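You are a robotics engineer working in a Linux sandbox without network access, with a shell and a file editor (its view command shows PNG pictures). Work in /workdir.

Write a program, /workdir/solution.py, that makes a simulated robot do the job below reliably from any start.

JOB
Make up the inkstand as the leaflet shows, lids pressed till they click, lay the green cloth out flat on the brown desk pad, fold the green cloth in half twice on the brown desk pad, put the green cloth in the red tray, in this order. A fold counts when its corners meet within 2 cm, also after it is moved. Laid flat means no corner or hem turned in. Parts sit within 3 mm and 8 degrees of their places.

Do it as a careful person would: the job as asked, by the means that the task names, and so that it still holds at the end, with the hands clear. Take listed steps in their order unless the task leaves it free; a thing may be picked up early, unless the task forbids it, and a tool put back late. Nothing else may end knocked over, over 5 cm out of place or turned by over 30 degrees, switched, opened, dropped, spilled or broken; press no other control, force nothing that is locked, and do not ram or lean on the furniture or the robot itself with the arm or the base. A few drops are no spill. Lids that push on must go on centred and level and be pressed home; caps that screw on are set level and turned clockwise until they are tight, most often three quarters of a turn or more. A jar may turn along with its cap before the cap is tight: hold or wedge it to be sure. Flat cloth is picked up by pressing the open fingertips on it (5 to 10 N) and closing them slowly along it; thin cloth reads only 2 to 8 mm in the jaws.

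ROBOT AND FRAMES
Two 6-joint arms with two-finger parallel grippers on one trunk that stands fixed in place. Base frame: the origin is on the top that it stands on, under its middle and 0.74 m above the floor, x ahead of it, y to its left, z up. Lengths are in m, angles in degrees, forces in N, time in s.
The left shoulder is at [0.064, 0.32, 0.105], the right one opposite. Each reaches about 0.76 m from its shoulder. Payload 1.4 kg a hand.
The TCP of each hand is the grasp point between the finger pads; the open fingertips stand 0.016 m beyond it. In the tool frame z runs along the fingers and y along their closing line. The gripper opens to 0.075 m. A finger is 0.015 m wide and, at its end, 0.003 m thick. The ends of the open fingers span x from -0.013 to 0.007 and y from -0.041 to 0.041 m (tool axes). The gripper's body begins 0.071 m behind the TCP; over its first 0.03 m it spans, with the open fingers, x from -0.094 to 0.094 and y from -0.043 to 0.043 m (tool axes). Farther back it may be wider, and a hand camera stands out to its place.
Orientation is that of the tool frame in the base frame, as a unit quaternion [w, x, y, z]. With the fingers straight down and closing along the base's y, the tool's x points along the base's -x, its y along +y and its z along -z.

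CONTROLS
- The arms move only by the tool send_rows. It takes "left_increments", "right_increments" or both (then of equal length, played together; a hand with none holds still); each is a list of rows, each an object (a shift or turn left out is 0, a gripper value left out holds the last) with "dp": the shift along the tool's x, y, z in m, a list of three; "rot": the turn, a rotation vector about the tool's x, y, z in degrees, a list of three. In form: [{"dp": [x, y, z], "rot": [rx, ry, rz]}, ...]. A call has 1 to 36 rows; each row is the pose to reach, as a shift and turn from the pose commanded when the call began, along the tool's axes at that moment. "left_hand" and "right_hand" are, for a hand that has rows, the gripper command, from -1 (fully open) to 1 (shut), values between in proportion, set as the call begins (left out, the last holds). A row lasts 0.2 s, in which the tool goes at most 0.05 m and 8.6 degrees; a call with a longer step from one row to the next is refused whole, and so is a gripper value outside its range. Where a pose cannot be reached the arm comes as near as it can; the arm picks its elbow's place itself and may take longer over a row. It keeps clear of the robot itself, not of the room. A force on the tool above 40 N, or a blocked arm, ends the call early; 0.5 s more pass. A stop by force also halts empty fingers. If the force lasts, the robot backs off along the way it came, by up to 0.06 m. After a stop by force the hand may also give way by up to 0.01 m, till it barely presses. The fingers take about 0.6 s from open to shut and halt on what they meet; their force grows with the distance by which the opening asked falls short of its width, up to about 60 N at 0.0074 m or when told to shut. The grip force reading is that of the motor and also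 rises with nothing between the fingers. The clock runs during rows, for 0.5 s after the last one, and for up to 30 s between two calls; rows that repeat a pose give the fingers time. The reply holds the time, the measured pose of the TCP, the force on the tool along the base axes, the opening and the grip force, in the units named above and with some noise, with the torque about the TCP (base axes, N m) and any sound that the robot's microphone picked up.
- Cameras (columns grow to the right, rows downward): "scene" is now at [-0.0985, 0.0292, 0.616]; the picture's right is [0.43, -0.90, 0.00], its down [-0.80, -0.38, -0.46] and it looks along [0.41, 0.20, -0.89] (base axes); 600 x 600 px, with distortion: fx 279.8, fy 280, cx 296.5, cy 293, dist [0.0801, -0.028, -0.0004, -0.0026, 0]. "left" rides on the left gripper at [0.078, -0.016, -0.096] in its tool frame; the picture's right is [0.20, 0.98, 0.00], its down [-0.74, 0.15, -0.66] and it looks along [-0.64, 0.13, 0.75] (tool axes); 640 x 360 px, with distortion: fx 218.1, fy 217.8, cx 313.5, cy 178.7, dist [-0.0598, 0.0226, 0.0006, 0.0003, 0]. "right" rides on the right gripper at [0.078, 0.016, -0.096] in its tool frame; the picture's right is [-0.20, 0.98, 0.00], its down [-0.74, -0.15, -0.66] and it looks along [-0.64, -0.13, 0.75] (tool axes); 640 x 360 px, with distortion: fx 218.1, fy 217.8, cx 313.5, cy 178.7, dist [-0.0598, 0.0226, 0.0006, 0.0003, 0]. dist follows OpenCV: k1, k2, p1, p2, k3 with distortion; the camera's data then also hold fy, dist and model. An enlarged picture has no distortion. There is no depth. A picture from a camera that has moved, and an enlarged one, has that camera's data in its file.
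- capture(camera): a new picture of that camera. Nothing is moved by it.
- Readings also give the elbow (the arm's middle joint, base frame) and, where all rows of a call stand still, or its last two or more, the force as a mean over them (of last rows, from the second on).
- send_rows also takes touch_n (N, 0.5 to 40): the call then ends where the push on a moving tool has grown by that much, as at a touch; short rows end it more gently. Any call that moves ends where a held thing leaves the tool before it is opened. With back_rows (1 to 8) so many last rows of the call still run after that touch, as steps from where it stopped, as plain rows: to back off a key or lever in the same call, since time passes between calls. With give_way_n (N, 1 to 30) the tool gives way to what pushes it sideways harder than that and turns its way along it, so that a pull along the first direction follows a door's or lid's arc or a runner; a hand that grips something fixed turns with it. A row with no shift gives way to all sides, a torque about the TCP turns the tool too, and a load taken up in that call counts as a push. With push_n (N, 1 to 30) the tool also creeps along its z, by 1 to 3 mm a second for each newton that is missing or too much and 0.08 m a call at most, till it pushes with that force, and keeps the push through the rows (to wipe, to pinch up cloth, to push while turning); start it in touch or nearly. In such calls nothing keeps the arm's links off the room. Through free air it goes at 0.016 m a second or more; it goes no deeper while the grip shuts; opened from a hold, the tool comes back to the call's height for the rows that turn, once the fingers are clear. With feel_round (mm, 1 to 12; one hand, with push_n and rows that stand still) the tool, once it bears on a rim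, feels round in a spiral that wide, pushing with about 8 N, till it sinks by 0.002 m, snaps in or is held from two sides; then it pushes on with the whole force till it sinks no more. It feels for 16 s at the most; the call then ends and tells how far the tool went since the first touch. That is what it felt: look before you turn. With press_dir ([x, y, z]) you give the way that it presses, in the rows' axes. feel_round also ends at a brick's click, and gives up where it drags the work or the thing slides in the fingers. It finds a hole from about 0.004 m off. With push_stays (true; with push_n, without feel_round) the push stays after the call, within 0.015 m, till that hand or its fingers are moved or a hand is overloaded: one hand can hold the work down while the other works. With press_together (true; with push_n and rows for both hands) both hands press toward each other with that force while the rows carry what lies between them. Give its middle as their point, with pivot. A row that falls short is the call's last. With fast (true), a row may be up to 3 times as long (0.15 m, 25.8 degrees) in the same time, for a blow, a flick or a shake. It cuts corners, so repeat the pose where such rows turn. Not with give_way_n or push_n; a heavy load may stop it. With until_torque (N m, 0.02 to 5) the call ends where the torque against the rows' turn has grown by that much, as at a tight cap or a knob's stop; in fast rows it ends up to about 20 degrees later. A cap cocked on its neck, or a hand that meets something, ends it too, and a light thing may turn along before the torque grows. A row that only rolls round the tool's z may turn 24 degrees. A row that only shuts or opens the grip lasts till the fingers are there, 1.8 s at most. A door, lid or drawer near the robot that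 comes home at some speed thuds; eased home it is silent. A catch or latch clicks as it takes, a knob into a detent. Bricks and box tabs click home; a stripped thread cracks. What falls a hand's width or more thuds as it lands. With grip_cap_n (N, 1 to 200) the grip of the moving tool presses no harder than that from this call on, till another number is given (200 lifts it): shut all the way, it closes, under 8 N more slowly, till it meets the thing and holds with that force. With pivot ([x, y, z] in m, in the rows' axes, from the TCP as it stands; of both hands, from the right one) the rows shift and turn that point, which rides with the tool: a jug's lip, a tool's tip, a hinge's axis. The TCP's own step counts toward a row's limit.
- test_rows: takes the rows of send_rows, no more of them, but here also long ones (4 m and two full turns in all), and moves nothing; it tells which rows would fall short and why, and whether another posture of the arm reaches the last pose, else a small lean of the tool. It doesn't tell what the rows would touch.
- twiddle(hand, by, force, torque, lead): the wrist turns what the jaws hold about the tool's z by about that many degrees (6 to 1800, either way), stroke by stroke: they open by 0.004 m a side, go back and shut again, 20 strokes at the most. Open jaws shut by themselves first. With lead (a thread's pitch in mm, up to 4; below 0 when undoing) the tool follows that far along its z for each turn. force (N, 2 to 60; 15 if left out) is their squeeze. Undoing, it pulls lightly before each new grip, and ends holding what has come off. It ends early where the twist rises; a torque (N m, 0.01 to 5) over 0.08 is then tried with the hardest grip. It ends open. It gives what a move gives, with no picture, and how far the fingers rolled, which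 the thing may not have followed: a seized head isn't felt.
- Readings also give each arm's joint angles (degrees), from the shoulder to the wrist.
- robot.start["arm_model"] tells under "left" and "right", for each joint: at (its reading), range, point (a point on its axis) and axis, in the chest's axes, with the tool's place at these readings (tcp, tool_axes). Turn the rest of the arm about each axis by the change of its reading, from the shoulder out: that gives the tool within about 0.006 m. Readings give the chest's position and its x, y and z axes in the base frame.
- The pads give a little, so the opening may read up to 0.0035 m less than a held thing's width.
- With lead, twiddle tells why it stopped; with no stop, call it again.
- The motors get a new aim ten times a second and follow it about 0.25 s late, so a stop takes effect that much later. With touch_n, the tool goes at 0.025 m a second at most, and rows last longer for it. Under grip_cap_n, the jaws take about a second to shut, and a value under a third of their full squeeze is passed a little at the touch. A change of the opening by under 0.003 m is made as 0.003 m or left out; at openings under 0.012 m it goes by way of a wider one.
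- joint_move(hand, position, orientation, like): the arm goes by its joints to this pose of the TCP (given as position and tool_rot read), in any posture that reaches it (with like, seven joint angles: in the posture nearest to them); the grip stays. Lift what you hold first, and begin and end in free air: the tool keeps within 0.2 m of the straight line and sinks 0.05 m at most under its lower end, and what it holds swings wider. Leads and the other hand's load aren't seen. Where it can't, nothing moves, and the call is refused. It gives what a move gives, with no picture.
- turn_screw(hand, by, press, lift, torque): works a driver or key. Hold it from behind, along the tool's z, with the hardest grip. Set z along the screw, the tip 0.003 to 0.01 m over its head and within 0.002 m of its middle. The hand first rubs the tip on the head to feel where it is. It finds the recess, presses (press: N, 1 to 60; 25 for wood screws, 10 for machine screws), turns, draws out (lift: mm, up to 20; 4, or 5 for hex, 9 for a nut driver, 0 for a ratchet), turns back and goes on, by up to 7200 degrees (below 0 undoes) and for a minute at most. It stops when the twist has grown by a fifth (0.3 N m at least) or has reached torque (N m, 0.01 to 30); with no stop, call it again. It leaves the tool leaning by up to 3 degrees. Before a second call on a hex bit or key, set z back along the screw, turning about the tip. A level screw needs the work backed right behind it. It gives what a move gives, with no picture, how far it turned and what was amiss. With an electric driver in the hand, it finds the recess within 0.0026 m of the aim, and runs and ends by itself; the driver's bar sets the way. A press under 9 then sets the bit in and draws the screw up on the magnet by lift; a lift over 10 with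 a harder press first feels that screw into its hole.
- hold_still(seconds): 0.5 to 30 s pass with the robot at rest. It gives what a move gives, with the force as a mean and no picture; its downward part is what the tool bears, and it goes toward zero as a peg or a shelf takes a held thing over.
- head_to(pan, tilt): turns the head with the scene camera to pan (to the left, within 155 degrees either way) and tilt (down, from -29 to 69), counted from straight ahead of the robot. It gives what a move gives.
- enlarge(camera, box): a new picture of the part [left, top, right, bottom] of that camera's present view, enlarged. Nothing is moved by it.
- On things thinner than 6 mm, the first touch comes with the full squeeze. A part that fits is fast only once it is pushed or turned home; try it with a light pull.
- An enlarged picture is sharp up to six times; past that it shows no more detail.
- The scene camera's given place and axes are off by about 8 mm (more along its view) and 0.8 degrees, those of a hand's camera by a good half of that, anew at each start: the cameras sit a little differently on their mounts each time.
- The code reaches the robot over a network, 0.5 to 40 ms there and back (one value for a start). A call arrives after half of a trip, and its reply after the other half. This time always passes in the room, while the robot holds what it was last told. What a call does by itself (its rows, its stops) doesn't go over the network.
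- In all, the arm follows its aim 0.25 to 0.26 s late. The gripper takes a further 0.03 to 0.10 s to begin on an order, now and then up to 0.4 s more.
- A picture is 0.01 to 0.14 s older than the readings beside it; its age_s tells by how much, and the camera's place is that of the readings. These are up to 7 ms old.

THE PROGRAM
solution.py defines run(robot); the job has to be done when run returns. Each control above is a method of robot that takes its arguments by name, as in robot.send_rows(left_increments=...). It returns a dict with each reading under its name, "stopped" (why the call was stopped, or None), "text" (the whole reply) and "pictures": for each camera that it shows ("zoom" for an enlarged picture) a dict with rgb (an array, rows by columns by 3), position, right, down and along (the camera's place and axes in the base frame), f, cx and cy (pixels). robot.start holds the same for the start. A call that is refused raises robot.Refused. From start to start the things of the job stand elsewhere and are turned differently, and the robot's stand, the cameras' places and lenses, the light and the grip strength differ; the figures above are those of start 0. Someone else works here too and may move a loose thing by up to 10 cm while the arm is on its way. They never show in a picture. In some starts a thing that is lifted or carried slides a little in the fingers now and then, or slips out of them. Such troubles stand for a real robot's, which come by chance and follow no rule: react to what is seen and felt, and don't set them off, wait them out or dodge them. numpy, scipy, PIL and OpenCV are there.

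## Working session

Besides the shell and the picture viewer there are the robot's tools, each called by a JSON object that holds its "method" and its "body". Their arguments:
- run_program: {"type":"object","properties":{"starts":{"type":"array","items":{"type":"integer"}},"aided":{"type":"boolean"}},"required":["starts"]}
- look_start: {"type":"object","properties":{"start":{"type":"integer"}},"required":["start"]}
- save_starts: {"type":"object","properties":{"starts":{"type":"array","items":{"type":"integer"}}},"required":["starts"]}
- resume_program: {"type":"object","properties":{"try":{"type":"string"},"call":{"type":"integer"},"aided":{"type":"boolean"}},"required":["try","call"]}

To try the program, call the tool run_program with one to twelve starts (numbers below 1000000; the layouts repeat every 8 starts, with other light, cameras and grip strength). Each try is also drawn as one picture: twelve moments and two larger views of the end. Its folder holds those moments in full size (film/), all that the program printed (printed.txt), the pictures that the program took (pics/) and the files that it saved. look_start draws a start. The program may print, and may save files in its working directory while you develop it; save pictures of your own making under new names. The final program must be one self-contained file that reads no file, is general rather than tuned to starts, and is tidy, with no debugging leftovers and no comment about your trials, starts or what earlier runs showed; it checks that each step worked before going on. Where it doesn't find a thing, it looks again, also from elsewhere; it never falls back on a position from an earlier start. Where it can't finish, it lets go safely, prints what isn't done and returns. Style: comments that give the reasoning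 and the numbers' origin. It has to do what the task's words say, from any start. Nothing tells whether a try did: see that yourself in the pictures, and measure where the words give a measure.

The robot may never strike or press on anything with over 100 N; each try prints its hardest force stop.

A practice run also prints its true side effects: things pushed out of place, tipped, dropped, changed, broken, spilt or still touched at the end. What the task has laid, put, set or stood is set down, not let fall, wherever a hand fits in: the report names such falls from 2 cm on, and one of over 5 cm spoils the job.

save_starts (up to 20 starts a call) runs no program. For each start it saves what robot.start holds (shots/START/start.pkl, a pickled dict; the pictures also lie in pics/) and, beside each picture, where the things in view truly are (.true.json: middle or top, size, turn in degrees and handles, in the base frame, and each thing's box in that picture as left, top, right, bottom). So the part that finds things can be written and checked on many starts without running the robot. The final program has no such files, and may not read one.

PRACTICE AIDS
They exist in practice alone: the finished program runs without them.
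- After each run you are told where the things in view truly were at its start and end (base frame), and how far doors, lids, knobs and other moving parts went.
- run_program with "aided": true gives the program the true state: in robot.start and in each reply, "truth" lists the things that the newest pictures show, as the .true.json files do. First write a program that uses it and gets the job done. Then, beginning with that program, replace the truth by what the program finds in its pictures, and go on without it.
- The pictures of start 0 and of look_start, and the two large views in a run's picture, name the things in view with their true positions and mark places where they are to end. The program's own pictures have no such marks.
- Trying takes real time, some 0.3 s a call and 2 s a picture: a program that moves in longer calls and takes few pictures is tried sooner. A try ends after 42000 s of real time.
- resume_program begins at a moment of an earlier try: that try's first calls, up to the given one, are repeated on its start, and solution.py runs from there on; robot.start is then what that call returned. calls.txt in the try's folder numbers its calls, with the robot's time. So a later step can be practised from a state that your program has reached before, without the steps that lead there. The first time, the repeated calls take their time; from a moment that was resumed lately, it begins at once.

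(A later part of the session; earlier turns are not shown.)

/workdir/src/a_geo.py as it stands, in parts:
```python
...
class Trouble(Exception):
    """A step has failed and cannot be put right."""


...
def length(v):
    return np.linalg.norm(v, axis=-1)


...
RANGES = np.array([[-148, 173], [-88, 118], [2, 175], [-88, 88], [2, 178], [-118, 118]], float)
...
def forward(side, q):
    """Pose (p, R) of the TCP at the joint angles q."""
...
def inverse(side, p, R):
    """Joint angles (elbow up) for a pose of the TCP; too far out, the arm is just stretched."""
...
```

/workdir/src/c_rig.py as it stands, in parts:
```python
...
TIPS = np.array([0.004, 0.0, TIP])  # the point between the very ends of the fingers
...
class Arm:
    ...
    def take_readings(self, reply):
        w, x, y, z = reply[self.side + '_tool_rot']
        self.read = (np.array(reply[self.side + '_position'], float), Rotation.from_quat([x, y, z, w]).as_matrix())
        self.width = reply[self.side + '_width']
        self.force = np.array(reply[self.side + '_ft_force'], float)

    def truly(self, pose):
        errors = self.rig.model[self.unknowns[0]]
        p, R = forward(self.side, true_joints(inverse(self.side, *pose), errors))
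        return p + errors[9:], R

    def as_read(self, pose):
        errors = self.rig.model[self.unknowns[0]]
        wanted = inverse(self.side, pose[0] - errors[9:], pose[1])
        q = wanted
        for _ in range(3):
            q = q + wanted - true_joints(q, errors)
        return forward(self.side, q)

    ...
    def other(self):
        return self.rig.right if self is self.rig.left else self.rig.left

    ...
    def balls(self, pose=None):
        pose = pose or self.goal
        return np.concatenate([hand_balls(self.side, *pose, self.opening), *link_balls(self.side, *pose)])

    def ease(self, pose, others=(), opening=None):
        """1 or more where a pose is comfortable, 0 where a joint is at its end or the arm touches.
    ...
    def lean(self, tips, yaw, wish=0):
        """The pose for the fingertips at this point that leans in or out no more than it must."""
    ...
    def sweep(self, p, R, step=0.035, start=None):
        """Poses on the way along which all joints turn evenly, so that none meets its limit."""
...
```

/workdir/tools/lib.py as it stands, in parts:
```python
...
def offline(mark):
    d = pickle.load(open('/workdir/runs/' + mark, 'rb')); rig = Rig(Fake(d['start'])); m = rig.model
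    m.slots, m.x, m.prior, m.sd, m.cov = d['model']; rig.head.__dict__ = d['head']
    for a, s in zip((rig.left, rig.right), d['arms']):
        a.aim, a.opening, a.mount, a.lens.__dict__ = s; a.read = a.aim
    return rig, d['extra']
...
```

```bash
cd /workdir && cat src/c_rig.py src/d_cal.py src/x_tmp.py
```

```text
# ------------------------------------------------------------------- arms

FULL_OPENING = 0.076  # m of opening for a gripper command of -1; the jaws stop at 0.075
TIP = 0.016           # the fingertips stand this far beyond the TCP
# Each start has its own errors. The arm: six joint offsets and the sag of three joints (degrees)
# and a shift of the whole (m). A camera: turn (degrees) and shift (m) on its mount, and its lens.
ARM_SD = [1.2, 1.0, 1.0, 3.0, 3.0, 3.0, 0.7, 1.2, 1.2, 0.012, 0.012, 0.006]
HAND_CAMERA_SD = [0.5] * 3 + [0.006] * 3 + [0.006] * 3
HEAD_CAMERA_SD = [0.9] * 3 + [0.010] * 3 + [0.006] * 3
PLAY_SD = [0.08, 0.08, 0.08, 0.2, 0.2, 0.2]  # degrees; backlash, different after every move
TIPS = np.array([0.004, 0.0, TIP])  # the point between the very ends of the fingers
POLE = np.r_[chain([0, 0, 0.02, 0.05], [0, 0, 0.02, 0.05], 1), chain([0, 0, 0.06, 0.03], [-0.16, 0, 0.58, 0.03], 16)]


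def over(tips, R):
    """The pose that puts the fingertips at this point."""
    return np.asarray(tips, float) - R @ TIPS, R


def between(a, b, share):
    return a[0] + (b[0] - a[0]) * share, a[1] @ turn(turn_of(a[1].T @ b[1]) * share)


def rows_for(a, b, step):
    """Rows needed between two poses; 7 degrees a row stay under the limit of 8.6."""
    return max(1, int(np.ceil(max(length(b[0] - a[0]) / step, length(turn_of(a[1].T @ b[1])) / 7))))


def true_joints(q, errors):
    """Joint angles as they truly are, from those read. A joint sags as its load reaches out."""
    upper, fore, hand = np.radians([q[1], q[1] + q[2] - ELBOW_STRAIGHT, q[1] + q[2] + q[3]])
    hand_out = np.sin(hand) * np.sin(np.radians(q[4]))
    fore_out = np.sin(fore) - 1 + 0.3 * hand_out
    sag = errors[6:9] * [np.sin(upper) - 0.3 + 0.7 * fore_out, fore_out, hand_out]
    return q + errors[:6] + np.r_[0, sag, 0, 0]


class Arm:
    """One arm. All poses that go in and out are true ones; only aim and read are the motors'."""

    def __init__(self, rig, side):
        self.rig, self.side = rig, side
        start = rig.robot.start
        self.take_readings(start)
        self.aim, self.opening = self.read, self.width
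        model, camera = start['arm_model'][side], View(start['pictures'][side])
        R = Rotation.from_matrix(np.array(model['tool_axes']).T).as_matrix()
        self.mount = (R.T @ (camera.p - self.read[0]), R.T @ camera.R)
        self.lens = camera.moved(*self.mount)  # the whole picture, in the tool's axes
        self.unknowns = [side + ' arm', side + ' camera']
        rig.model.add(self.unknowns[0], 0.0, ARM_SD)
        rig.model.add(self.unknowns[1], 0.0, HAND_CAMERA_SD)

    def take_readings(self, reply):
        w, x, y, z = reply[self.side + '_tool_rot']
        self.read = (np.array(reply[self.side + '_position'], float), Rotation.from_quat([x, y, z, w]).as_matrix())
        self.width = reply[self.side + '_width']
        self.force = np.array(reply[self.side + '_ft_force'], float)

    def truly(self, pose):
        errors = self.rig.model[self.unknowns[0]]
        p, R = forward(self.side, true_joints(inverse(self.side, *pose), errors))
        return p + errors[9:], R

    def as_read(self, pose):
        errors = self.rig.model[self.unknowns[0]]
        wanted = inverse(self.side, pose[0] - errors[9:], pose[1])
        q = wanted
        for _ in range(3):
            q = q + wanted - true_joints(q, errors)
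        return forward(self.side, q)

    @property
    def pose(self):
        return self.truly(self.read)

    @property
    def goal(self):
        return self.truly(self.aim)

    @property
    def tips(self):
        p, R = self.pose
        return p + R @ TIPS

    @property
    def other(self):
        return self.rig.right if self is self.rig.left else self.rig.left

    def outward(self, point):
        return heading(np.asarray(point)[:2] - FOOT[self.side][:2])

    def margin(self, p, R):
        return margin(self.side, *self.as_read((np.asarray(p, float), R)))

    def balls(self, pose=None):
        pose = pose or self.goal
        return np.concatenate([hand_balls(self.side, *pose, self.opening), *link_balls(self.side, *pose)])

    def ease(self, pose, others=(), opening=None):
        """1 or more where a pose is comfortable, 0 where a joint is at its end or the arm touches.

        The robot keeps clear of itself by its readings, so that part is judged by them too.
        """
        opening, read = self.opening if opening is None else opening, self.as_read(pose)
        joints = margin(self.side, *read) / 8
        if joints < 0:
            return joints
        hand = hand_balls(self.side, *pose, opening)
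        own = gap(hand_balls(self.side, *read, opening), np.r_[link_balls(self.side, *read)[0], POLE])
        bulky = hand[hand[:, 3] > 0.015]
        room = min([gap(hand, balls) for balls in self.rig.obstacles.values()] + [(bulky[:, 2] - bulky[:, 3]).min()])
        return min(joints, own / 0.02, room / 0.01, gap(self.balls(pose), others) / 0.05)

    def lean(self, tips, yaw, wish=0):
        """The pose for the fingertips at this point that leans in or out no more than it must."""
        out = self.outward(tips)
        upright = down(np.clip(wrap(yaw - out), -95, 95))
        tried = []
        for tilt in sorted(range(-45, 101, 3), key=lambda tilt: abs(tilt - wish)):
            pose = over(tips, rot('z', out) @ rot('y', -tilt) @ upright)
            tried.append((self.ease(pose), pose))
            if tried[-1][0] >= 1:
                break
        return max(tried, key=lambda option: option[0])[1]

    def line(self, p, R=None, step=0.03, start=None):
        start = start or self.goal
        end = (np.asarray(p, float), start[1] if R is None else R)
        n = rows_for(start, end, step)
        return [between(start, end, k / n) for k in range(1, n + 1)]

    def sweep(self, p, R, step=0.035, start=None):
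        """Poses on the way along which all joints turn evenly, so that none meets its limit."""
        a, b = (inverse(self.side, *self.as_read(pose)) for pose in (start or self.goal, (np.asarray(p, float), R)))
        n = 2
        while True:
            poses = [forward(self.side, a + (b - a) * k / n) for k in range(n + 1)]
            worst = max(max(length(u[0] - v[0]) / step, length(turn_of(u[1].T @ v[1])) / 7)
                        for u, v in zip(poses, poses[1:]))
            if worst <= 1:
                return [self.truly(pose) for pose in poses[1:]]
            n = max(n + 1, int(n * worst))

    def follow(self, poses, opening=None, **options):
        return self.rig.play({self: poses}, {} if opening is None else {self: opening}, **options)

    def move(self, p, R=None, step=0.03, **options):
        return self.follow(self.line(p, R, step), **options)

    def swing(self, p, R, **options):
        return self.follow(self.sweep(p, R), **options)

    def grip(self, opening, rows=3, **options):
        return self.follow([self.goal] * rows, opening, rest=0, **options)

    def camera(self, view, x):
        """The view as it truly is, given x: the errors of arm and camera and the joints' play."""
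        p, R = forward(self.side, true_joints(view.joints, x[:12]) + x[21:27])
        p = p + x[9:12]
        seen = view.moved(p + R @ (self.mount[0] + x[15:18]), R @ turn(x[12:15]) @ self.mount[1], x[18:21])
        seen.tool = (p, R)
        return seen

    def from_tool(self, view, x=None):
        """The view in the tool's axes."""
        x = self.rig.model[self.unknowns[1]] if x is None else x
        return view.moved(self.mount[0] + x[3:6], turn(x[:3]) @ self.mount[1], x[6:9])

    def look(self, points=None, border=10):
        """A picture from the hand; with points (in the tool's axes), enlarged around them."""
        view = self.rig.shoot(self.side, self.from_tool(self.lens), points, border)
        return self.adopt(view)

    def adopt(self, view):
        R = view.R @ self.mount[1].T
        view.joints, view.width = inverse(self.side, view.p - R @ self.mount[0], R), self.width
        return self.camera(view, np.r_[self.rig.model.belief(self.unknowns)[0], np.zeros(6)])

    def fingers_in(self, view, grow=0.002):
        """An image that is 1 where the gripper hides the view (hulls measured in its pictures)."""
        mask, local = np.zeros(view.rgb.shape[:2], np.float32), self.from_tool(view)
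        finger = np.array([[0.007, 0, 0.017], [0.007, 0.004, 0.017], [0.0, 0, 0.017], [0.009, 0.008, -0.006],
                           [0.009, 0.027, -0.052], [0.009, 0, -0.052], [-0.035, 0, -0.045], [-0.08, 0, -0.07],
                           [-0.03, 0.03, -0.08], [-0.015, 0, -0.012]])
        hulls = [(finger + [0, view.width / 2, 0]) * [1, s, 1] for s in (-1, 1)]
        hulls.append(np.array([[x, y, z] for y in (-0.07, 0.07) for x, z in ((-0.095, -0.066), (0.0, -0.11))]))
        for hull in hulls:
            corners = cv2.convexHull(np.round(np.clip(local.project(hull), -9999, 9999)).astype(np.int32))
            cv2.fillConvexPoly(mask, corners, 1.0)
            cv2.polylines(mask, [corners], True, 1.0, 1 + int(2 * grow * view.f[0] / 0.12))
        return mask


class Rig:
    """The robot, with a model of the errors of its arms and cameras that it fits as it looks."""

    def __init__(self, robot):
        self.robot, self.model, self.obstacles = robot, Estimate(), {}
        self.model.add('head camera', 0.0, HEAD_CAMERA_SD)
        self.left, self.right = Arm(self, 'left'), Arm(self, 'right')
        self.head = View(robot.start['pictures']['scene'])

    def play(self, paths, openings=None, rest=2, free=True, **options):
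        """Move the arms along their lists of poses, together; returns the last reply.

        rest rows let the lagging arms arrive. free says that the move ends touching nothing.
        """
        n = max(len(path) for path in paths.values()) + rest
        paths = {arm: [arm.as_read(pose) for pose in path] for arm, path in paths.items()}
        paths = {arm: path + path[-1:] * (n - len(path)) for arm, path in paths.items()}
        for arm, opening in (openings or {}).items():
            arm.opening = opening
            options[arm.side + '_hand'] = float(np.clip(1 - 2 * opening / FULL_OPENING, -1, 1))
        done = 0
        while done < n:
            # A call takes 36 rows, and a turn is told without ambiguity up to half a circle.
            count = 1
            while done + count < n and count < 36 and all(
                    length(turn_of(arm.aim[1].T @ path[done + count][1])) < 165 for arm, path in paths.items()):
                count += 1
            rows = {arm.side + '_increments': [{'dp': (arm.aim[1].T @ (p - arm.aim[0])).tolist(),
                                                'rot': turn_of(arm.aim[1].T @ R).tolist()}
                                               for p, R in path[done:done + count]] for arm, path in paths.items()}
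            reply = self.robot.send_rows(**rows, **options)
            done += count
            reply['cut'] = bool(reply['stopped']) or 'out of reach' in reply['text']
            for arm in (self.left, self.right):
                arm.take_readings(reply)
            for arm, path in paths.items():
                arm.aim = path[done - 1]
                # Stops and pushes shift the commanded pose unseen; at rest it is the pose read.
                astray = length(arm.aim[0] - arm.read[0]) > 0.002 or length(turn_of(arm.aim[1].T @ arm.read[1])) > 0.8
                if reply['cut'] or 'push_n' in options or (free and rest and done == n and astray):
                    arm.aim = arm.read
            if reply['cut']:
                break
        return reply

    def travel(self, stations, step=0.025, **options):
        """Take the arms through their lists of poses, reaching each station at the same moment."""
        paths = {arm: [arm.goal] for arm in stations}
        for poses in zip(*stations.values()):
            n = max(rows_for(path[-1], pose, step) for path, pose in zip(paths.values(), poses))
            for path, pose in zip(paths.values(), poses):
                path += [between(path[-1], pose, k / n) for k in range(1, n + 1)]
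        return self.play({arm: path[1:] for arm, path in paths.items()}, **options)

    def shoot(self, camera, whole, points, border):
        if points is None:
            return View(self.robot.capture(camera=camera)['pictures'][camera])
        uv = whole.project(points).reshape(-1, 2)
        low, high = np.clip(uv.min(0) - border, 0, whole.size), np.clip(uv.max(0) + border, 0, whole.size)
        half = whole.size / 2 * max(((high - low) / whole.size).max(), 1 / 6)  # sharp up to six times
        middle = np.clip((low + high) / 2, half, whole.size - half)
        box = np.round(np.r_[middle - half, middle + half]).astype(int).tolist()
        return View(self.robot.enlarge(camera=camera, box=box)['pictures']['zoom'])

    def turn_head(self, pan, tilt):
        self.robot.head_to(pan=pan, tilt=tilt)
        self.head = self.shoot('scene', self.head, None, 0)

    def head_camera(self, view, x):
        p, R = view.given
        return view.moved(p + R @ x[3:6], R @ turn(x[:3]), x[6:9])

    def look(self, points=None, border=6):
        """A picture from the head; with points, enlarged around them."""
        return self.adopt(self.shoot('scene', self.adopt(self.head), points, border))

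    def adopt(self, view):
        view.given = (view.p, view.R)
        return self.head_camera(view, self.model['head camera'])


# ------------------------------------------------------------ calibration

DESK = Plan((-0.10, -0.42), (0.50, 0.82), 0.004)  # all of the desk that lies before the arms
PAD_SIDE = 0.42
PAD_OUTLINE = polygon(rectangle(0, 0, 0.0003, PAD_SIDE, PAD_SIDE), 70)
BROWN = np.array([1.0, -0.6, -0.4])  # the pad against the grey desk, in logarithms of red, green, blue


def find_fingertips(shown, gone, local):
    """Pixels of the two open fingertips: what is dark in one picture and not in the other."""
    a, b = (blur(view.rgb[..., 0], 0.8) ** 2 + 1 for view in (shown, gone))
    b *= np.median(a / b)
    dark = a < 0.35 * b
    if dark.sum() < 500:
        return None
    cover = cv2.resize((b - a) / np.maximum(b - np.median(a[dark]), 900), None, fx=3, fy=3, interpolation=cv2.INTER_CUBIC)
    labels, count = ndimage.label(ndimage.binary_opening(cover > 0.5, iterations=3))
    if count < 2:
        return None
    tips = []
    for label in 1 + np.argsort(np.bincount(labels.ravel())[1:])[-2:]:
        rays = local.rays((np.argwhere(labels == label)[:, ::-1] + 0.5) / 3 - 0.5)
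        points = local.p - rays * (local.p[0] / rays[:, :1])  # on the plane of the two fingers
        end = points[:, 2].max()
        tips.append([0.0, points[points[:, 2] > end - 0.0015, 1].mean(), end])
    tips = np.array(sorted(tips, key=lambda tip: tip[1]))
    plausible = abs(tips[0, 2] - tips[1, 2]) < 0.003 and 0.06 < tips[1, 1] - tips[0, 1] < 0.1
    return local.project(tips) if plausible else None


def learn_fingertips(arm):
    """Tie the hand's camera to its fingers. The hand must be open over a bright, plain ground."""
    around = np.array([[x, y, z] for x in (-0.004, 0.016) for y in (-0.052, 0.052) for z in (0.0, 0.03)])
    arm.grip(FULL_OPENING)
    shown = arm.look(around)
    arm.grip(0.004)
    gone = arm.look(around)
    arm.grip(FULL_OPENING)
    pixels = find_fingertips(shown, gone, arm.from_tool(shown))
    if pixels is None:
        return False
    # Where a finger's outline ends, measured against cameras calibrated by turning the wrist.
    tips = np.array([[0.0056, s * (shown.width / 2 + 0.00155), TIP] for s in (-1, 1)])
    arm.rig.model.observe(arm.unknowns[1:], lambda x: (arm.from_tool(shown, x).project(tips) - pixels).ravel() / 0.5)
    return True


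def learn_from(arm, marks):
    """Fit the arm's errors to one more picture of things of known shape; marks: (name, outline, tint, strong)."""
    model, view = arm.rig.model, arm.look()
    play = 'play %d' % len(model.slots)
    model.add(play, 0.0, PLAY_SD)
    used = False
    for name, outline, tint, strong in marks:
        names = arm.unknowns + [play, name]
        fit = EdgeFit(view, lambda x, o=outline: arm.camera(view, x).project(placed(o, x[27:])),
                      *model.belief(names), tint, arm.fingers_in(view), strong)
        DEBUG_FIT('learn ' + name, fit)
        if fit.count >= 40 and fit.share > 0.45 and fit.surprise < 7:
            model.observe(names, lambda x, f=fit: f.misfit(x) / 0.5)
            used = True
    return used


def learn_pad(rig):
    """Find the desk pad from the head and fit the head camera to its square."""
    where, score = locate(rig.look(), PAD_OUTLINE, 0.0, BROWN, 0.15, DESK, np.arange(-45, 45, 1.5))
    if score < 0.25:
        return False
    view = rig.look(placed(rectangle(0, 0, 0, PAD_SIDE, PAD_SIDE), where), 12)
    sd = [0.015, 0.015, 2.0]
    fit = EdgeFit(view, lambda x: rig.head_camera(view, x).project(placed(PAD_OUTLINE, x[9:])),
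                  np.r_[np.zeros(9), where], np.diag(np.r_[HEAD_CAMERA_SD, sd] ** 2), BROWN)
    DEBUG_FIT('pad %.2f' % score, fit)
    if fit.share < 0.5:
        return False
    rig.model.add('pad', where, sd)
    rig.model.observe(['head camera', 'pad'], lambda x: fit.misfit(x) / 0.5)
    return True


PAD_MARK = ('pad', PAD_OUTLINE, BROWN, 0.15)


def calibrate(rig):
    L, R = rig.left, rig.right
    rig.turn_head(30, 60)
    learn_pad(rig)
    R.swing([0.36, -0.03, 0.17], down(50, 25))
    R.swing([0.33, 0.03, 0.12], down(85, 15))
    learn_fingertips(R)
    for p, o in [([0.33, 0.03, 0.12], (85, 15)), ([0.30, -0.06, 0.15], (70, 5)), ([0.20, -0.04, 0.15], (120, 5)), ([0.28, 0.04, 0.14], (10, 5, 15)), ([0.32, 0.06, 0.22], (60, 30)), ([0.34, 0.16, 0.12], (60, 30)), ([0.33, -0.05, 0.10], (140, 0, -15))]:
        R.swing(p, down(*o)); learn_from(R, [PAD_MARK])
    R.swing([0.38, -0.25, 0.15], down(10, 10))
    L.swing([0.2, 0.55, 0.2], down(20, 25))
    L.swing([0.33, 0.33, 0.2], down(0, 25))
    L.swing([0.33, 0.28, 0.12], down(-85))
    learn_fingertips(L)
    for p, o in [([0.33, 0.28, 0.12], (-85, 0)), ([0.31, 0.12, 0.13], (-45, 5)), ([0.28, 0.22, 0.16], (0, 5)), ([0.31, 0.33, 0.15], (45, 5)), ([0.18, 0.10, 0.14], (-100, 10))]:
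        L.swing(p, down(*o)); learn_from(L, [PAD_MARK])
    L.swing([0.33, 0.33, 0.2], down(0, 25))
```

```bash
cd /workdir && cat src/m_cloth.py src/dbg.py src/exp.py tools/lib.py
```

```text
# ------------------------------------------------------------------ cloth

CLOTH_SIDE = 0.30
CLOTH_PLAN = Plan((-0.08, -0.36), (0.50, 0.52), 0.001)
FOOT_PLATE = np.concatenate([chain([x, 0.205, 0, 0.012], [x, 0.395, 0, 0.012], 12) for x in (0.035, 0.06, 0.082)])
AROUND = np.array([[x, y, z] for x in (-1, 0, 1) for y in (-1, 0, 1) for z in (-1, 0, 1) if x or y or z], float)
STRIDE = 0.002  # between the points of an outline of the cloth
ASIDE = {'left': ([0.30, 0.47, 0.20], 35.0), 'right': ([0.36, -0.22, 0.16], 15.0)}


def cloth_in(rig, view, z):
    """The cells of the plan that show cloth in a picture from the head.

    In any light, green is 1.26 times as high against red on grey things as on the pad, and 2 times
    on the cloth. Its sheen is grey, so grey counts where nothing but the pad could be in view.
    """
    uv = view.project(at(CLOTH_PLAN.xy, z))
    rgb, seen = sample(blur(view.rgb, 1.0), uv) + 0.1, view.inside(uv)
    robot = np.zeros(view.rgb.shape[:2], np.float32)
    for ball in np.r_[rig.left.balls(), rig.right.balls(), POLE[:8], FOOT_PLATE]:
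        rim = view.project(ball[:3] + (ball[3] + 0.015) * unit(AROUND))
        cv2.fillConvexPoly(robot, cv2.convexHull(np.clip(rim, -9999, 9999).astype(np.int32)), 1.0)
    pad = rig.model['pad']
    bare = (np.abs((CLOTH_PLAN.xy - pad[:2]) @ rot('z', pad[2])[:2, :2]).max(-1) < PAD_SIDE / 2 - 0.006)
    bare &= seen & (sample(robot, uv) == 0)
    ratio = rgb[..., 1] / rgb[..., 0]
    if bare.any() and np.percentile(ratio[bare], 3) < 0.86:
        rig.pad_colour = np.median(rgb[bare & (ratio < 1.08 * np.percentile(ratio[bare], 3))], 0)
    red, green, _ = rig.pad_colour
    sure = rgb[..., 1] > 1.40 * green / red * rgb[..., 0] + 1.5
    sheen = bare & (ratio > 1.16 * green / red) & (rgb[..., 0] < 0.8 * red)
    mask = ndimage.binary_opening(seen & (sure | sheen), iterations=1)
    return ndimage.binary_fill_holes(largest(ndimage.binary_closing(mask, iterations=2), sure))


def largest(mask, weight):
    labels, count = ndimage.label(mask)
    return labels == 1 + np.argmax(np.bincount(labels.ravel(), weight.ravel())[1:]) if count else mask


class Patch:
    """The cloth as the head sees it, taken to lie at the height z."""

    def __init__(self, rig, z=0.002):
        points = None
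        for _ in range(2):
            self.view = rig.look(points, 14)
            self.mask = cloth_in(rig, self.view, z)
            self.area = self.mask.sum() * CLOTH_PLAN.cell ** 2
            if self.area < 0.03 * CLOTH_SIDE ** 2:
                raise Trouble('the cloth is not to be seen')
            points = at(CLOTH_PLAN.xy[self.mask][::37], z)
        self.middle = CLOTH_PLAN.xy[self.mask].mean(0)
        contour = cv2.findContours(self.mask.astype(np.uint8), cv2.RETR_EXTERNAL, cv2.CHAIN_APPROX_NONE)[0][0]
        rim = ndimage.gaussian_filter1d(CLOTH_PLAN.place(contour[:, 0]), 1.0, axis=0, mode='wrap')
        way = np.r_[0, np.cumsum(length(np.diff(rim, axis=0)))]
        self.rim = np.stack([np.interp(np.arange(0, way[-1], STRIDE), way, part) for part in rim.T], -1)

    def legs(self, reach):
        n = round(reach / STRIDE)
        return np.roll(self.rim, -n, 0) - self.rim, np.roll(self.rim, n, 0) - self.rim

    def angles(self, reach):
        """The inner angle of the outline at each of its points, between legs of this length."""
        ahead, back = (np.degrees(np.arctan2(leg[:, 1], leg[:, 0])) for leg in self.legs(reach))
        return (back - ahead) % 360

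    def inward(self, i, reach=0.03):
        return toward(heading(self.legs(reach)[0][i]) + self.angles(reach)[i] / 2)

    def cornerness(self, i):
        """Up to 1 for a true corner lying flat: folds are rounded, and meet a hem at any angle."""
        near, far = self.angles(0.012)[i], self.angles(0.03)[i]
        square = np.exp(-((near - 97) / 22) ** 2 - ((far - 93) / 16) ** 2)
        return max(square, 0.4 * (near < 90 and far < 90))

    def vertices(self, widest=150):
        angle = (self.angles(0.012) + self.angles(0.03)) / 2
        return np.flatnonzero((angle == ndimage.minimum_filter1d(angle, 17, mode='wrap')) & (angle < widest))


def pinch_pose(arm, spot, across, opening, others=()):
    """How to stand on a spot with both fingertips, closing as nearly along across as is comfortable."""
    best, out = (-np.inf, None), arm.outward(spot)
    for yaw in out + np.arange(-105, 106, 7.5):
        askew = abs(wrap(yaw + 90 - heading(across), 180))
        for pitch in range(-20, 51, 5):
            cost = (askew / 70) ** 2 + (pitch / 70) ** 2 + ((yaw - out) / 400) ** 2
            if 1 - cost > best[0]:
                poses = [over(at(spot, z), down(yaw, pitch)) for z in (-0.004, 0.05)]
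                ease = min(1.0, *(arm.ease(pose, others, opening) for pose in poses))
                if 1 - 4 * (1 - ease) - cost > best[0]:
                    best = (1 - 4 * (1 - ease) - cost, (yaw, pitch))
    return best


def pinch(arm, spot, across, opening=0.04):
    score, (yaw, pitch) = pinch_pose(arm, spot, across, opening, arm.other.balls())
    LOG('pinch', arm.side, spot, 'across %.0f score %.2f yaw %.0f pitch %.0f' % (heading(across), score, yaw, pitch))
    R = down(yaw, pitch)
    arm.opening = opening
    path = arm.sweep(*arm.lean(at(spot, 0.11), yaw))
    path += arm.line(*over(at(spot, 0.05), R), start=path[-1])
    path += arm.line(*over(at(spot, 0.007), R), 0.015, path[-1])
    arm.follow(path, opening)
    press = dict(rest=0, push_n=7, press_dir=(arm.aim[1].T @ -UP).tolist())
    arm.follow([arm.goal] * 5, **press)
    a = arm.tips
    arm.follow([arm.goal] * 7, 0.0, grip_cap_n=40, **press)
    LOG('  pressed', a, 'shut', arm.tips, arm.force, 'width', arm.width)
    arm.yaw = yaw
    return arm.width > 0.0005


def carry(rig, routes, step=0.025, tilt=0, **options):
    """Lead the fingertips along routes of (x, y, z, yaw), leaning as little as can be."""
    routes = {arm: np.array([[*arm.tips, arm.yaw], *route], float) for arm, route in routes.items()}
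    counts = np.max([np.ceil(length(np.diff(route[:, :3], axis=0)) / 0.05 + 1e-6) for route in routes.values()], 0)
    stations = {}
    for arm, route in routes.items():
        fine = np.concatenate([np.linspace(a, b, int(n) + 1)[1:] for a, b, n in zip(route, route[1:], counts)])
        stations[arm], arm.yaw = [arm.lean(point[:3], point[3], tilt) for point in fine], route[-1, 3]
        if min(arm.ease(q) for q in stations[arm]) < 1: LOG('carry', arm.side, 'tilt', [int(np.degrees(np.arccos(-q[1][2, 2]))) for q in stations[arm]], 'ease %.2f' % min(arm.ease(q) for q in stations[arm]))
    return rig.travel(stations, step, **options)


def let_go(rig, arms, opening=0.03):
    rig.play({arm: [arm.goal] * 3 for arm in arms}, {arm: opening for arm in arms}, rest=0)
    carry(rig, {arm: [[*(arm.tips + [0, 0, 0.07]), arm.yaw]] for arm in arms}, rest=0)


def step_aside(rig, arms):
    rig.play({arm: arm.sweep(*arm.lean(*ASIDE[arm.side])) for arm in arms})


def pinch_corner(arm, patch, i):
    return pinch(arm, patch.rim[i] + 0.026 * patch.inward(i), patch.inward(i))


def draw_out(arm):
    """Lift the cloth by one hand and let it trail down across the pad, toward that hand's side."""
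    start, way, x = {'left': (-0.01, 1, 0.31), 'right': (0.31, -1, 0.28)}[arm.side]
    route = [[x, start + way * 0.41 * np.sin(a), 0.41 * np.cos(a)] for a in np.radians(np.linspace(0, 76, 8))]
    route = [[x, 0.17, 0.25]] + route
    carry(arm.rig, {arm: [[*point, arm.outward(point)] for point in route]}, 0.03, tilt=21)


def lay_down(rig, span):
    L, R = rig.left, rig.right
    d = wrap(90 - heading(L.tips - R.tips))
    now = length(L.tips - R.tips)
    middle = 0.165
    carry(rig, {arm: [[*(arm.tips + [0, 0, 0.1]), arm.yaw], [0.36, middle + k * now / 2, 0.31, arm.yaw + d]] for arm, k in ((L, 1), (R, -1))})
    pulls = []
    for s in np.arange(now - 0.01, span + 0.03, 0.01):
        carry(rig, {arm: [[0.36, middle + k * s / 2, 0.31, arm.yaw]] for arm, k in ((L, 1), (R, -1))})
        pulls.append((R.force[1] - L.force[1]) / 2)
        if pulls[-1] > pulls[0] + 6: break
    LOG('span', now, span, s, np.array(pulls), L.width, R.width)
    SAVE('hang', rig.look(np.array([[0.36, 0.38, 0], [0.36, -0.05, 0.3], [0.36, 0.38, 0.3], [0.36, -0.05, 0.]])).rgb[75:525, 25:575]); CLOTH('hang')
    s -= 0.015
    way = [(0.45, 0.30), (0.43, 0.23), (0.30, 0.12), (0.20, 0.05), (0.14, 0.012)]
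    middle = min(middle, 0.33 - s / 2)
    carry(rig, {arm: [[x, middle + k * s / 2, z + (0.03 if middle + k * s / 2 < 0.025 else 0), arm.yaw] for x, z in way] for arm, k in ((L, 1), (R, -1))})
    let_go(rig, [L, R])


def best_pair(rig, patch):
    best = (0.1, None)
    V = patch.vertices()
    for i in V:
        for j in V:
            a, b = patch.rim[i], patch.rim[j]
            if 0.2 < length(a - b) < 0.32 and length(b - FOOT['right'][:2]) < min(0.6, length(a - FOOT['right'][:2])):
                score = patch.cornerness(i) * patch.cornerness(j)
                if score > best[0]:
                    best = (score, (i, j))
    return best[1]


def spread_out(rig):
    L, R = rig.left, rig.right
    for _ in range(4):
        step_aside(rig, [L, R])
        patch = PATCH(rig, 'free')
        LOG([(patch.rim[i].round(3).tolist(), int(patch.angles(0.012)[i]), int(patch.angles(0.03)[i]), round(patch.cornerness(i), 2), round(length(CORNERS()[:, :2] - patch.rim[i]).min(), 3)) for i in patch.vertices(125)])
        MARK(rig, 'free%d' % _)
        if patch.area > 0.96 * CLOTH_SIDE ** 2:
            return
        pair = best_pair(rig, patch) if patch.area > 0.3 * CLOTH_SIDE ** 2 else None
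        if pair:
            pinch_corner(R, patch, pair[1]); pinch_corner(L, patch, pair[0])
            lay_down(rig, 0.26)
            continue
        i = max(patch.vertices(), key=lambda i: patch.cornerness(i) - (length(patch.rim[i] - FOOT['left'][:2]) < 0.11))
        arm = L
        pinch_corner(arm, patch, i)
        for k in range(3):
            draw_out(arm)
            patch = PATCH(rig, 'kite')
            V = patch.vertices(); far = length(at(patch.rim, 0) - arm.tips)
            LOG([(round(far[i], 3), int(patch.angles(0.012)[i]), int(patch.angles(0.03)[i]), round(patch.cornerness(i), 2), round(length(CORNERS()[:, :2] - patch.rim[i]).min(), 3)) for i in V if far[i] > 0.17])
            tip = max(V, key=lambda i: far[i] + 0.05 * patch.cornerness(i))
            if far[tip] > 0.34 or k == 2:
                side = [i for i in V if far[i] > 0.22 and length(patch.rim[i] - patch.rim[tip]) > 0.05] or [tip]
                i = max(side, key=lambda i: patch.cornerness(i) - patch.angles(0.03)[i] / 300)
                pinch_corner(arm.other, patch, i)
                lay_down(rig, far[i] + 0.02)
                break
            pinch_corner(arm.other, patch, tip)
            let_go(rig, [arm]); step_aside(rig, [arm])
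            arm = arm.other
    step_aside(rig, [L, R])
    patch = PATCH(rig, 'free')
# ---- development only
import time, pickle, os, sys
from PIL import Image
np.set_printoptions(precision=4, suppress=True, linewidth=220, legacy='1.25')
_n = [0]; _log = open('log.txt', 'a'); _T0 = time.time(); _calls = [0]; _t = [0.0]; TRUTH = {}
def LOG(*a):
    print('[%d %.0fs]' % (_calls[0], _t[0]), *a, file=_log, flush=True)
def SAVE(name, im):
    _n[0] += 1
    Image.fromarray(np.clip(im, 0, 255).astype(np.uint8)).save('d%03d_%s.jpg' % (_n[0], name.split(' ')[0]), quality=88)
    return _n[0]
def DRAW(v, Es, sc=1):
    im = cv2.resize(np.clip(v.rgb if hasattr(v, 'rgb') else v, 0, 255).astype(np.uint8), None, fx=sc, fy=sc, interpolation=cv2.INTER_CUBIC)
    for E, col in zip(Es, [(0, 255, 0), (255, 0, 255), (0, 255, 255), (0, 0, 255)] * 9):
        for q in np.asarray(E).reshape(-1, 2):
            cv2.circle(im, tuple(int(round(t)) for t in np.clip((q + 0.5) * sc - 0.5, -9, 9999)), 1, col, -1)
    return im
def DEBUG_FIT(name, fit):
    uv = fit.outline(fit.x)[:, 0]
    im = DRAW(fit.view, [uv[fit.found], uv[~fit.found]])
    im[cv2.Canny((fit.hidden * 255).astype(np.uint8), 50, 100) > 0] = (0, 0, 255)
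    k = SAVE(name, im)
    LOG('fit', k, name, 'n', fit.count, 'share %.2f surprise %.1f rms %.2f' % (fit.share, fit.surprise, fit.misfit(fit.x).std() if fit.count else 0))
class Spy:
    def __init__(s, robot):
        s._r = robot; s.start = robot.start; s.Refused = robot.Refused; s.note(robot.start)
    def note(s, r):
        T = r.get('truth') or []
        if isinstance(T, dict): T = T.get('things', [])
        for n in set(t['name'] for t in T): TRUTH[n] = [t for t in T if t['name'] == n]
    def __getattr__(s, k):
        def f(**kw):
            r = getattr(s._r, k)(**kw); _calls[0] += 1; _t[0] = r.get('t', _t[0]); s.note(r)
            if k not in ('capture', 'enlarge'):
                extra = [l for l in r['text'].split('\n') if not l.startswith(('left_', 'right_', 'chest', 'head', 't:', 'left joints allow', 'right joints allow', 'stops so far'))]
                if extra: LOG('   >>', k, extra)
            return r
        return f
def CLOTH(tag=''):
    for t in TRUTH.get('green cloth', []):
        LOG('CLOTH', tag, t.get('own_corners'), t.get('lies_open'), t.get('top_z'), {k: t[k] for k in t if k not in ('name', 'centre', 'corners', 'top_z', 'own_corners', 'lies_open', 'box')})
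def MARK(rig, tag, **extra):
    m = rig.model
    pickle.dump(dict(model=(m.slots, m.x, m.prior, m.sd, m.cov), arms=[(a.aim, a.opening, a.mount, a.lens.__dict__) for a in (rig.left, rig.right)], head=rig.head.__dict__, start=rig.robot.start, calls=_calls[0], extra=extra), open('mark_%s.pkl' % tag, 'wb'))
    LOG('MARK', tag)
def RESUME(robot, path):
    d = pickle.load(open(path, 'rb')); robot = Spy(robot); robot.start = d['start']; rig = Rig(robot); m = rig.model
    m.slots, m.x, m.prior, m.sd, m.cov = d['model']; rig.head.__dict__ = d['head']; _calls[0] = d['calls']
    r = robot.hold_still(seconds=0.5)
    for a, s in zip((rig.left, rig.right), d['arms']):
        a.aim, a.opening, a.mount, a.lens.__dict__ = s; a.take_readings(r)
    return rig, d['extra']
PADBOX = at(np.array([[0, 0], [0.45, 0], [0.45, 0.42], [0.1, 0.42]]), 0.0)
def SHOT(rig, tag, z=0.0):
    v = rig.look(np.r_[PADBOX, at(np.array([[0.25, 0.15]]), z)]); SAVE(tag, v.rgb); CLOTH(tag); return v
def CORNERS():
    return np.array(TRUTH['green cloth'][0]['own_corners'])
def TEST(arm, poses):
    rows = [{'dp': (arm.aim[1].T @ (p - arm.aim[0])).tolist(), 'rot': turn_of(arm.aim[1].T @ R).tolist()} for p, R in map(arm.as_read, poses)]
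    return arm.rig.robot._r.test_rows(**{arm.side + '_increments': rows})['text']
def PATCH(rig, tag, marks=(), z=0.002):
    P = Patch(rig, z); SHOWP(P, tag, marks); return P
def SHOWP(P, tag, marks=()):
    im = CLOTH_PLAN.picture(P.view, 0.002)[0]
    pts = [CLOTH_PLAN.pixel(P.rim[::3]), CLOTH_PLAN.pixel(CORNERS()) if TRUTH else []]
    im = DRAW(im * (170 / np.percentile(im[..., 0], 70)), pts)
    for q in pts[1]: cv2.circle(im, tuple(int(t) for t in q), 4, (255, 0, 255), 1)
    for m in marks: cv2.circle(im, tuple(int(t) for t in CLOTH_PLAN.pixel(np.asarray(m))), 6, (0, 255, 255), 2)
    k = SAVE(tag, im[::-1, ::-1][30:480, 70:620]); CLOTH('%d %s area %.2f' % (k, tag, P.area / CLOTH_SIDE ** 2))
    pickle.dump((P.rim, P.view.__dict__, CORNERS() if TRUTH else None), open('patch%03d.pkl' % k, 'wb')) if 0 else None
def run(robot):
    rig, e = RESUME(robot, '/workdir/runs/013_start0/mark_hang.pkl'); L, R = rig.left, rig.right
    L.swing([0.33, 0.33, 0.2], down(0, 40))
    H = np.array([0.36, 0.04, 0.43])
    R.move(*over(H, down(48, 72)))
    L.swing([0.24, 0.19, 0.15], down(-50, 40))
    B = H + np.array([[x, y, z] for x in (-0.08, 0.08) for y in (-0.08, 0.08) for z in (-0.42, -0.15)])
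    for yaw, roll in ((48, 0), (5, 0), (5, 70), (90, 0), (90, -70)):
        pose = over(H, down(yaw, 72) @ rot('z', roll)); LOG(yaw, roll, R.margin(*pose))
        R.move(*pose); rig.robot.hold_still(seconds=1)
        v = rig.look(B); CLOTH(); SAVE('head', DRAW(v, [[], v.project(CORNERS())])[100:460])
        v = L.look(); SAVE('hand', DRAW(v.rgb * 1.3, [[], v.project(CORNERS())]))
        MARK(rig, 'h%d_%d' % (yaw, roll))
import glob, os, pickle, json, sys
os.makedirs('/tmp/w', exist_ok=True); os.chdir('/tmp/w')
for f in sorted(glob.glob('/workdir/src/[a-y]_*.py')) + ['/workdir/src/dbg.py']:
    exec(compile(open(f).read(), f, 'exec'))
def loadpic(path):
    d = json.load(open(path[:-4] + '.json')); d['rgb'] = np.array(Image.open(path).convert('RGB')); return d
class Fake:
    Refused = Exception
    def __init__(s, start): s.start = start
def offline(mark):
    d = pickle.load(open('/workdir/runs/' + mark, 'rb')); rig = Rig(Fake(d['start'])); m = rig.model
    m.slots, m.x, m.prior, m.sd, m.cov = d['model']; rig.head.__dict__ = d['head']
    for a, s in zip((rig.left, rig.right), d['arms']):
        a.aim, a.opening, a.mount, a.lens.__dict__ = s; a.read = a.aim
    return rig, d['extra']
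def show(ims, cols, name='m'):
    h = max(i.shape[0] for i in ims); w = max(i.shape[1] for i in ims); rows = -(-len(ims) // cols)
    W = np.zeros((h * rows, w * cols, 3), np.uint8)
    for k, i in enumerate(ims):
        i = np.clip(i, 0, 255); i = np.dstack([i] * 3) if i.ndim == 2 else i
        W[k // cols * h:k // cols * h + i.shape[0], k % cols * w:k % cols * w + i.shape[1]] = i
    Image.fromarray(W).save('/workdir/pics/%s.png' % name)
```

View /workdir/start0/pics/000_scene.png

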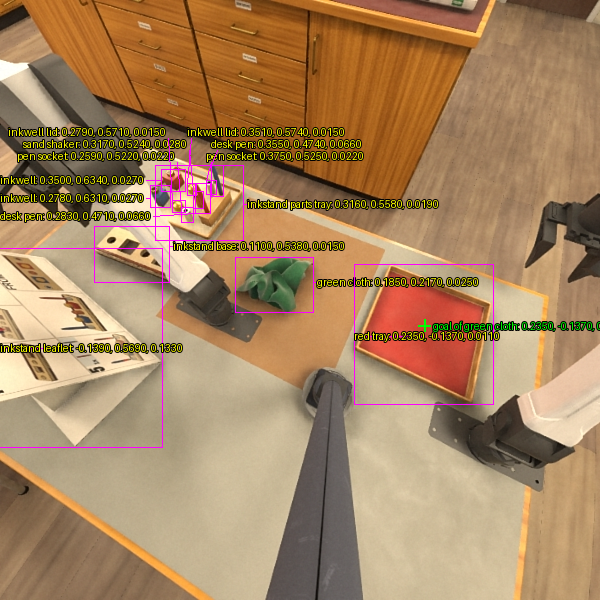

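```bash
cd /workdir && ls runs && nproc && free -g && python3 -c "import mujoco; print(mujoco.__version__)"; pip list 2>/dev/null | head -50; which gcc g++ cc clang
```

```text
002_start0
003_start0
003_start1
004_start0
005_start0
006_start0
007_start0
008_start0
009_start0
009_start1
009_start3
009_start4
010_start0
011_start0
012_start0
013_start0
014_start0
015_start0
016_start0
017_start0
018_start0
018_start1
018_start2
018_start5
019_start0
2
               total        used        free      shared  buff/cache   available
Mem:               3           0           3           0           0           3
Swap:              0           0           0
3.10.0which: no gcc in (/usr/local/sbin:/usr/local/bin:/usr/sbin:/usr/bin:/sbin:/bin)
which: no g++ in (/usr/local/sbin:/usr/local/bin:/usr/sbin:/usr/bin:/sbin:/bin)
which: no cc in (/usr/local/sbin:/usr/local/bin:/usr/sbin:/usr/bin:/sbin:/bin)
which: no clang in (/usr/local/sbin:/usr/local/bin:/usr/sbin:/usr/bin:/sbin:/bin)
```

```bash
cd /workdir && python3 - <<'EOF'
import re
p='src/a_geo.py'; s=open(p).read()
s=s.replace('''    """A step has failed and cannot be put right."""
''','''    """A step has not gone as it should."""
''')
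open(p,'w').write(s)
p='src/c_rig.py'; s=open(p).read()
s=s.replace('''    def follow(self, poses, opening=None, **options):''','''    def way(self, p, R, start=None):
        """A clear way through free air: one sweep, or else two by the shortest of many detours."""
        ends, others = [start or self.goal, (np.asarray(p, float), R)], self.other.balls()
        a, b = (inverse(self.side, *self.as_read(pose)) for pose in ends)
        least = min(1.0, *(self.ease(pose, others) for pose in ends)) - 0.15
        lowest = min((p + R @ TIPS)[2] for p, R in ends) - 0.015

        def clear(q):
            pose = self.truly(forward(self.side, q))
            return (pose[0] + pose[1] @ TIPS)[2] > lowest and self.ease(pose, others) > least

        def open_between(a, b):
            return all(map(clear, np.linspace(a, b, 2 + int(np.abs(b - a).max() / 2.5))))

        if open_between(a, b):
            return self.sweep(*ends[1], start=ends[0])
        rng = np.random.default_rng(0)
        detours = a + (b - a) * rng.random((600, 6)) + rng.normal(size=(600, 6)) * np.linspace(5, 45, 600)[:, None]
        for q in sorted(detours, key=lambda q: length(q - a) + length(q - b)):
            if (RANGES[:, 0] < q).all() and (q < RANGES[:, 1]).all() and open_between(q, a) and open_between(q, b):
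                first = self.sweep(*self.truly(forward(self.side, q)), start=ends[0])
                return first + self.sweep(*ends[1], start=first[-1])
        raise Trouble('the %s arm finds no clear way' % self.side)

    def go(self, p, R, **options):
        return self.follow(self.way(p, R), **options)

    def follow(self, poses, opening=None, **options):''')
s=s.replace('''            if reply['cut']:
                break
        return reply
''','''            if reply['cut']:
                raise Trouble(reply['stopped'] or 'a pose was out of reach')
        return reply
''')
open(p,'w').write(s)
p='src/dbg.py'; s=open(p).read()
s=s.replace("calls=_calls[0], extra=extra)","calls=_calls[0], extra=extra, yaws=[getattr(a, 'yaw', 0) for a in (rig.left, rig.right)], more={k: v for k, v in rig.__dict__.items() if k not in ('robot', 'model', 'left', 'right', 'head')})")
s=s.replace("""a.take_readings(r)
    return rig""","""a.take_readings(r)
    rig.left.yaw, rig.right.yaw = d.get('yaws', (0, 0)); rig.__dict__.update(d.get('more', {}))
    return rig""")
open(p,'w').write(s)
EOF
cat > /tmp/t.py <<'EOF'
exec(open('/workdir/tools/lib.py').read())
rig,e=offline('018_start5/mark_free1.pkl'); L,R=rig.left,rig.right
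t=time.time()
for i in range(100): L.ease(L.goal,R.balls())
print((time.time()-t)*10,'ms')
t=time.time(); w=L.way(*L.lean([0.12,0.08,0.08],-80)); print(len(w),time.time()-t)
t=time.time(); w=L.way(*L.lean([0.14,0.3,0.08],-80)); print(len(w),time.time()-t)
EOF
python3 /tmp/t.py; sed -n 1,200p runs/018_start5/log.txt | grep -v "fit " | cut -c1-260 | head -30; ls runs/018_start5/*.jpg | tail -12
```

```text
1.1587071418762207 ms
17 0.048317909240722656
18 0.045293569564819336
[45 68s] MARK cal
[48 70s] CLOTH 1 free area 0.19 [[0.276, 0.157, 0.006], [0.256, 0.236, 0.001], [0.128, 0.3, 0.001], [0.152, 0.144, 0.001]] 0.18 0.092 {}
[48 70s] [([0.128, 0.155], 131, 112, 0.02, 0.026), ([0.148, 0.142], 126, 108, 0.07, 0.005), ([0.274, 0.164], 101, 82, 0.64, 0.008), ([0.126, 0.292], 63, 62, 0.4, 0.008)]
[48 70s] MARK free0
[48 70s] pinch left [0.2545 0.1817] across 138 score 0.96 yaw 44 pitch 0
[51 79s]   pressed [0.2525 0.1813 0.0026] shut [0.2517 0.1791 0.0006] [-1.3  1.3  9.6] width 0.0025
[55 91s] CLOTH 2 kite area 0.24 [[0.319, 0.379, 0.092], [0.39, 0.396, 0.001], [0.336, 0.269, 0.001], [0.282, 0.293, 0.006]] 0.21 0.126 {}
[55 91s] []
[55 91s] pinch right [0.3211 0.2901] across 112 score -2.44 yaw 51 pitch 45
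[58 106s]   pressed [ 0.3218  0.2924 -0.0049] shut [ 0.3292  0.3058 -0.0089] [-1.9 -3.   7.7] width 0.0
[62 113s]    >> send_rows ["right hand out of reach, approached as far as the arm can: row 10 (row 10: the arm can't take that pose from this posture; short by 0.025 m and 1.0 degrees)"]
[64 113s] CLOTH 3 kite area 0.24 [[0.338, 0.323, 0.004], [0.39, 0.401, 0.001], [0.335, 0.276, 0.001], [0.282, 0.294, 0.006]] 0.2 0.068 {}
[64 113s] [(0.227, 142, 129, 0.0, 0.079), (0.191, 151, 116, 0.0, 0.023), (0.185, 105, 99, 0.76, 0.005), (0.219, 106, 115, 0.12, 0.025), (0.269, 137, 132, 0.0, 0.009), (0.311, 95, 81, 0.62, 0.043)]
[64 113s] pinch left [0.3786 0.4294] across -150 score 0.96 yaw -60 pitch 0
[67 122s]   pressed [0.3781 0.431  0.012 ] shut [0.374  0.4314 0.0122] [-2.3 -0.9  7.6] width 0.0018
[74 142s] CLOTH 4 kite area 0.46 [[0.315, 0.382, 0.009], [0.33, 0.412, 0.067], [0.326, 0.278, 0.001], [0.358, 0.126, 0.001]] 0.37 0.099 {}
[74 142s] [(0.193, 142, 152, 0.0, 0.099), (0.291, 136, 126, 0.0, 0.015), (0.288, 117, 117, 0.04, 0.014)]
[74 142s] pinch right [0.3498 0.141 ] across 87 score 0.81 yaw 12 pitch 25
[77 152s]   pressed [ 0.3485  0.1404 -0.0033] shut [ 0.3509  0.1411 -0.0052] [-2.4 -3.3  7.7] width 0.0022
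[87 167s] span 0.2684646856471507 0.31055587366657994 0.33846468564715076 [-1.2   1.6  -0.9  -0.7   1.1   1.15  0.9   1.5   1.15] 0.0014 0.0022
[88 167s] CLOTH hang [[0.386, 0.191, 0.151], [0.375, 0.364, 0.269], [0.33, 0.127, 0.089], [0.372, 0.006, 0.306]] 0.28 0.329 {}
[88 167s] carry left tilt [39, 39, 32, 26, 21, 14, 8, 0, 0, 0, 11, 39, 45] ease 0.54
[90 175s] carry left tilt [45, 24] ease 0.06
[94 179s] CLOTH 6 free area 0.52 [[0.312, 0.185, 0.001], [0.152, 0.344, 0.013], [0.318, 0.103, 0.001], [0.15, -0.012, 0.001]] 0.5 0.031 {}
[94 179s] [([0.105, 0.001], 135, 110, 0.01, 0.047), ([0.117, -0.015], 126, 119, 0.01, 0.033), ([0.314, 0.101], 107, 107, 0.35, 0.005), ([0.332, 0.19], 127, 119, 0.01, 0.02), ([0.153, 0.338], 90, 90, 0.9, 0.006), ([0.136, 0.321], 131, 118, 0.01, 0.028)]
[94 179s] MARK free1
[94 179s] pinch right [0.2891 0.1089] across 161 score 0.98 yaw 68 pitch 10
[97 193s]   pressed [ 0.2901  0.1074 -0.0027] shut [ 0.2874  0.1093 -0.0028] [-0.4  0.9  8.3] width 0.0
[97 193s] pinch left [0.1566 0.3127] across -82 score 0.54 yaw 53 pitch -15
[100 202s]   pressed [0.1547 0.3085 0.0024] shut [0.152  0.305  0.0024] [0.5 0.7 6.5] width 0.0025
runs/018_start5/d007_hang.jpg
runs/018_start5/d008_free.jpg
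runs/018_start5/d009_kite.jpg
runs/018_start5/d010_kite.jpg
runs/018_start5/d011_kite.jpg
runs/018_start5/d012_hang.jpg
runs/018_start5/d013_free.jpg
runs/018_start5/d014_kite.jpg
runs/018_start5/d015_kite.jpg
runs/018_start5/d016_kite.jpg
runs/018_start5/d017_hang.jpg
runs/018_start5/d018_free.jpg
```

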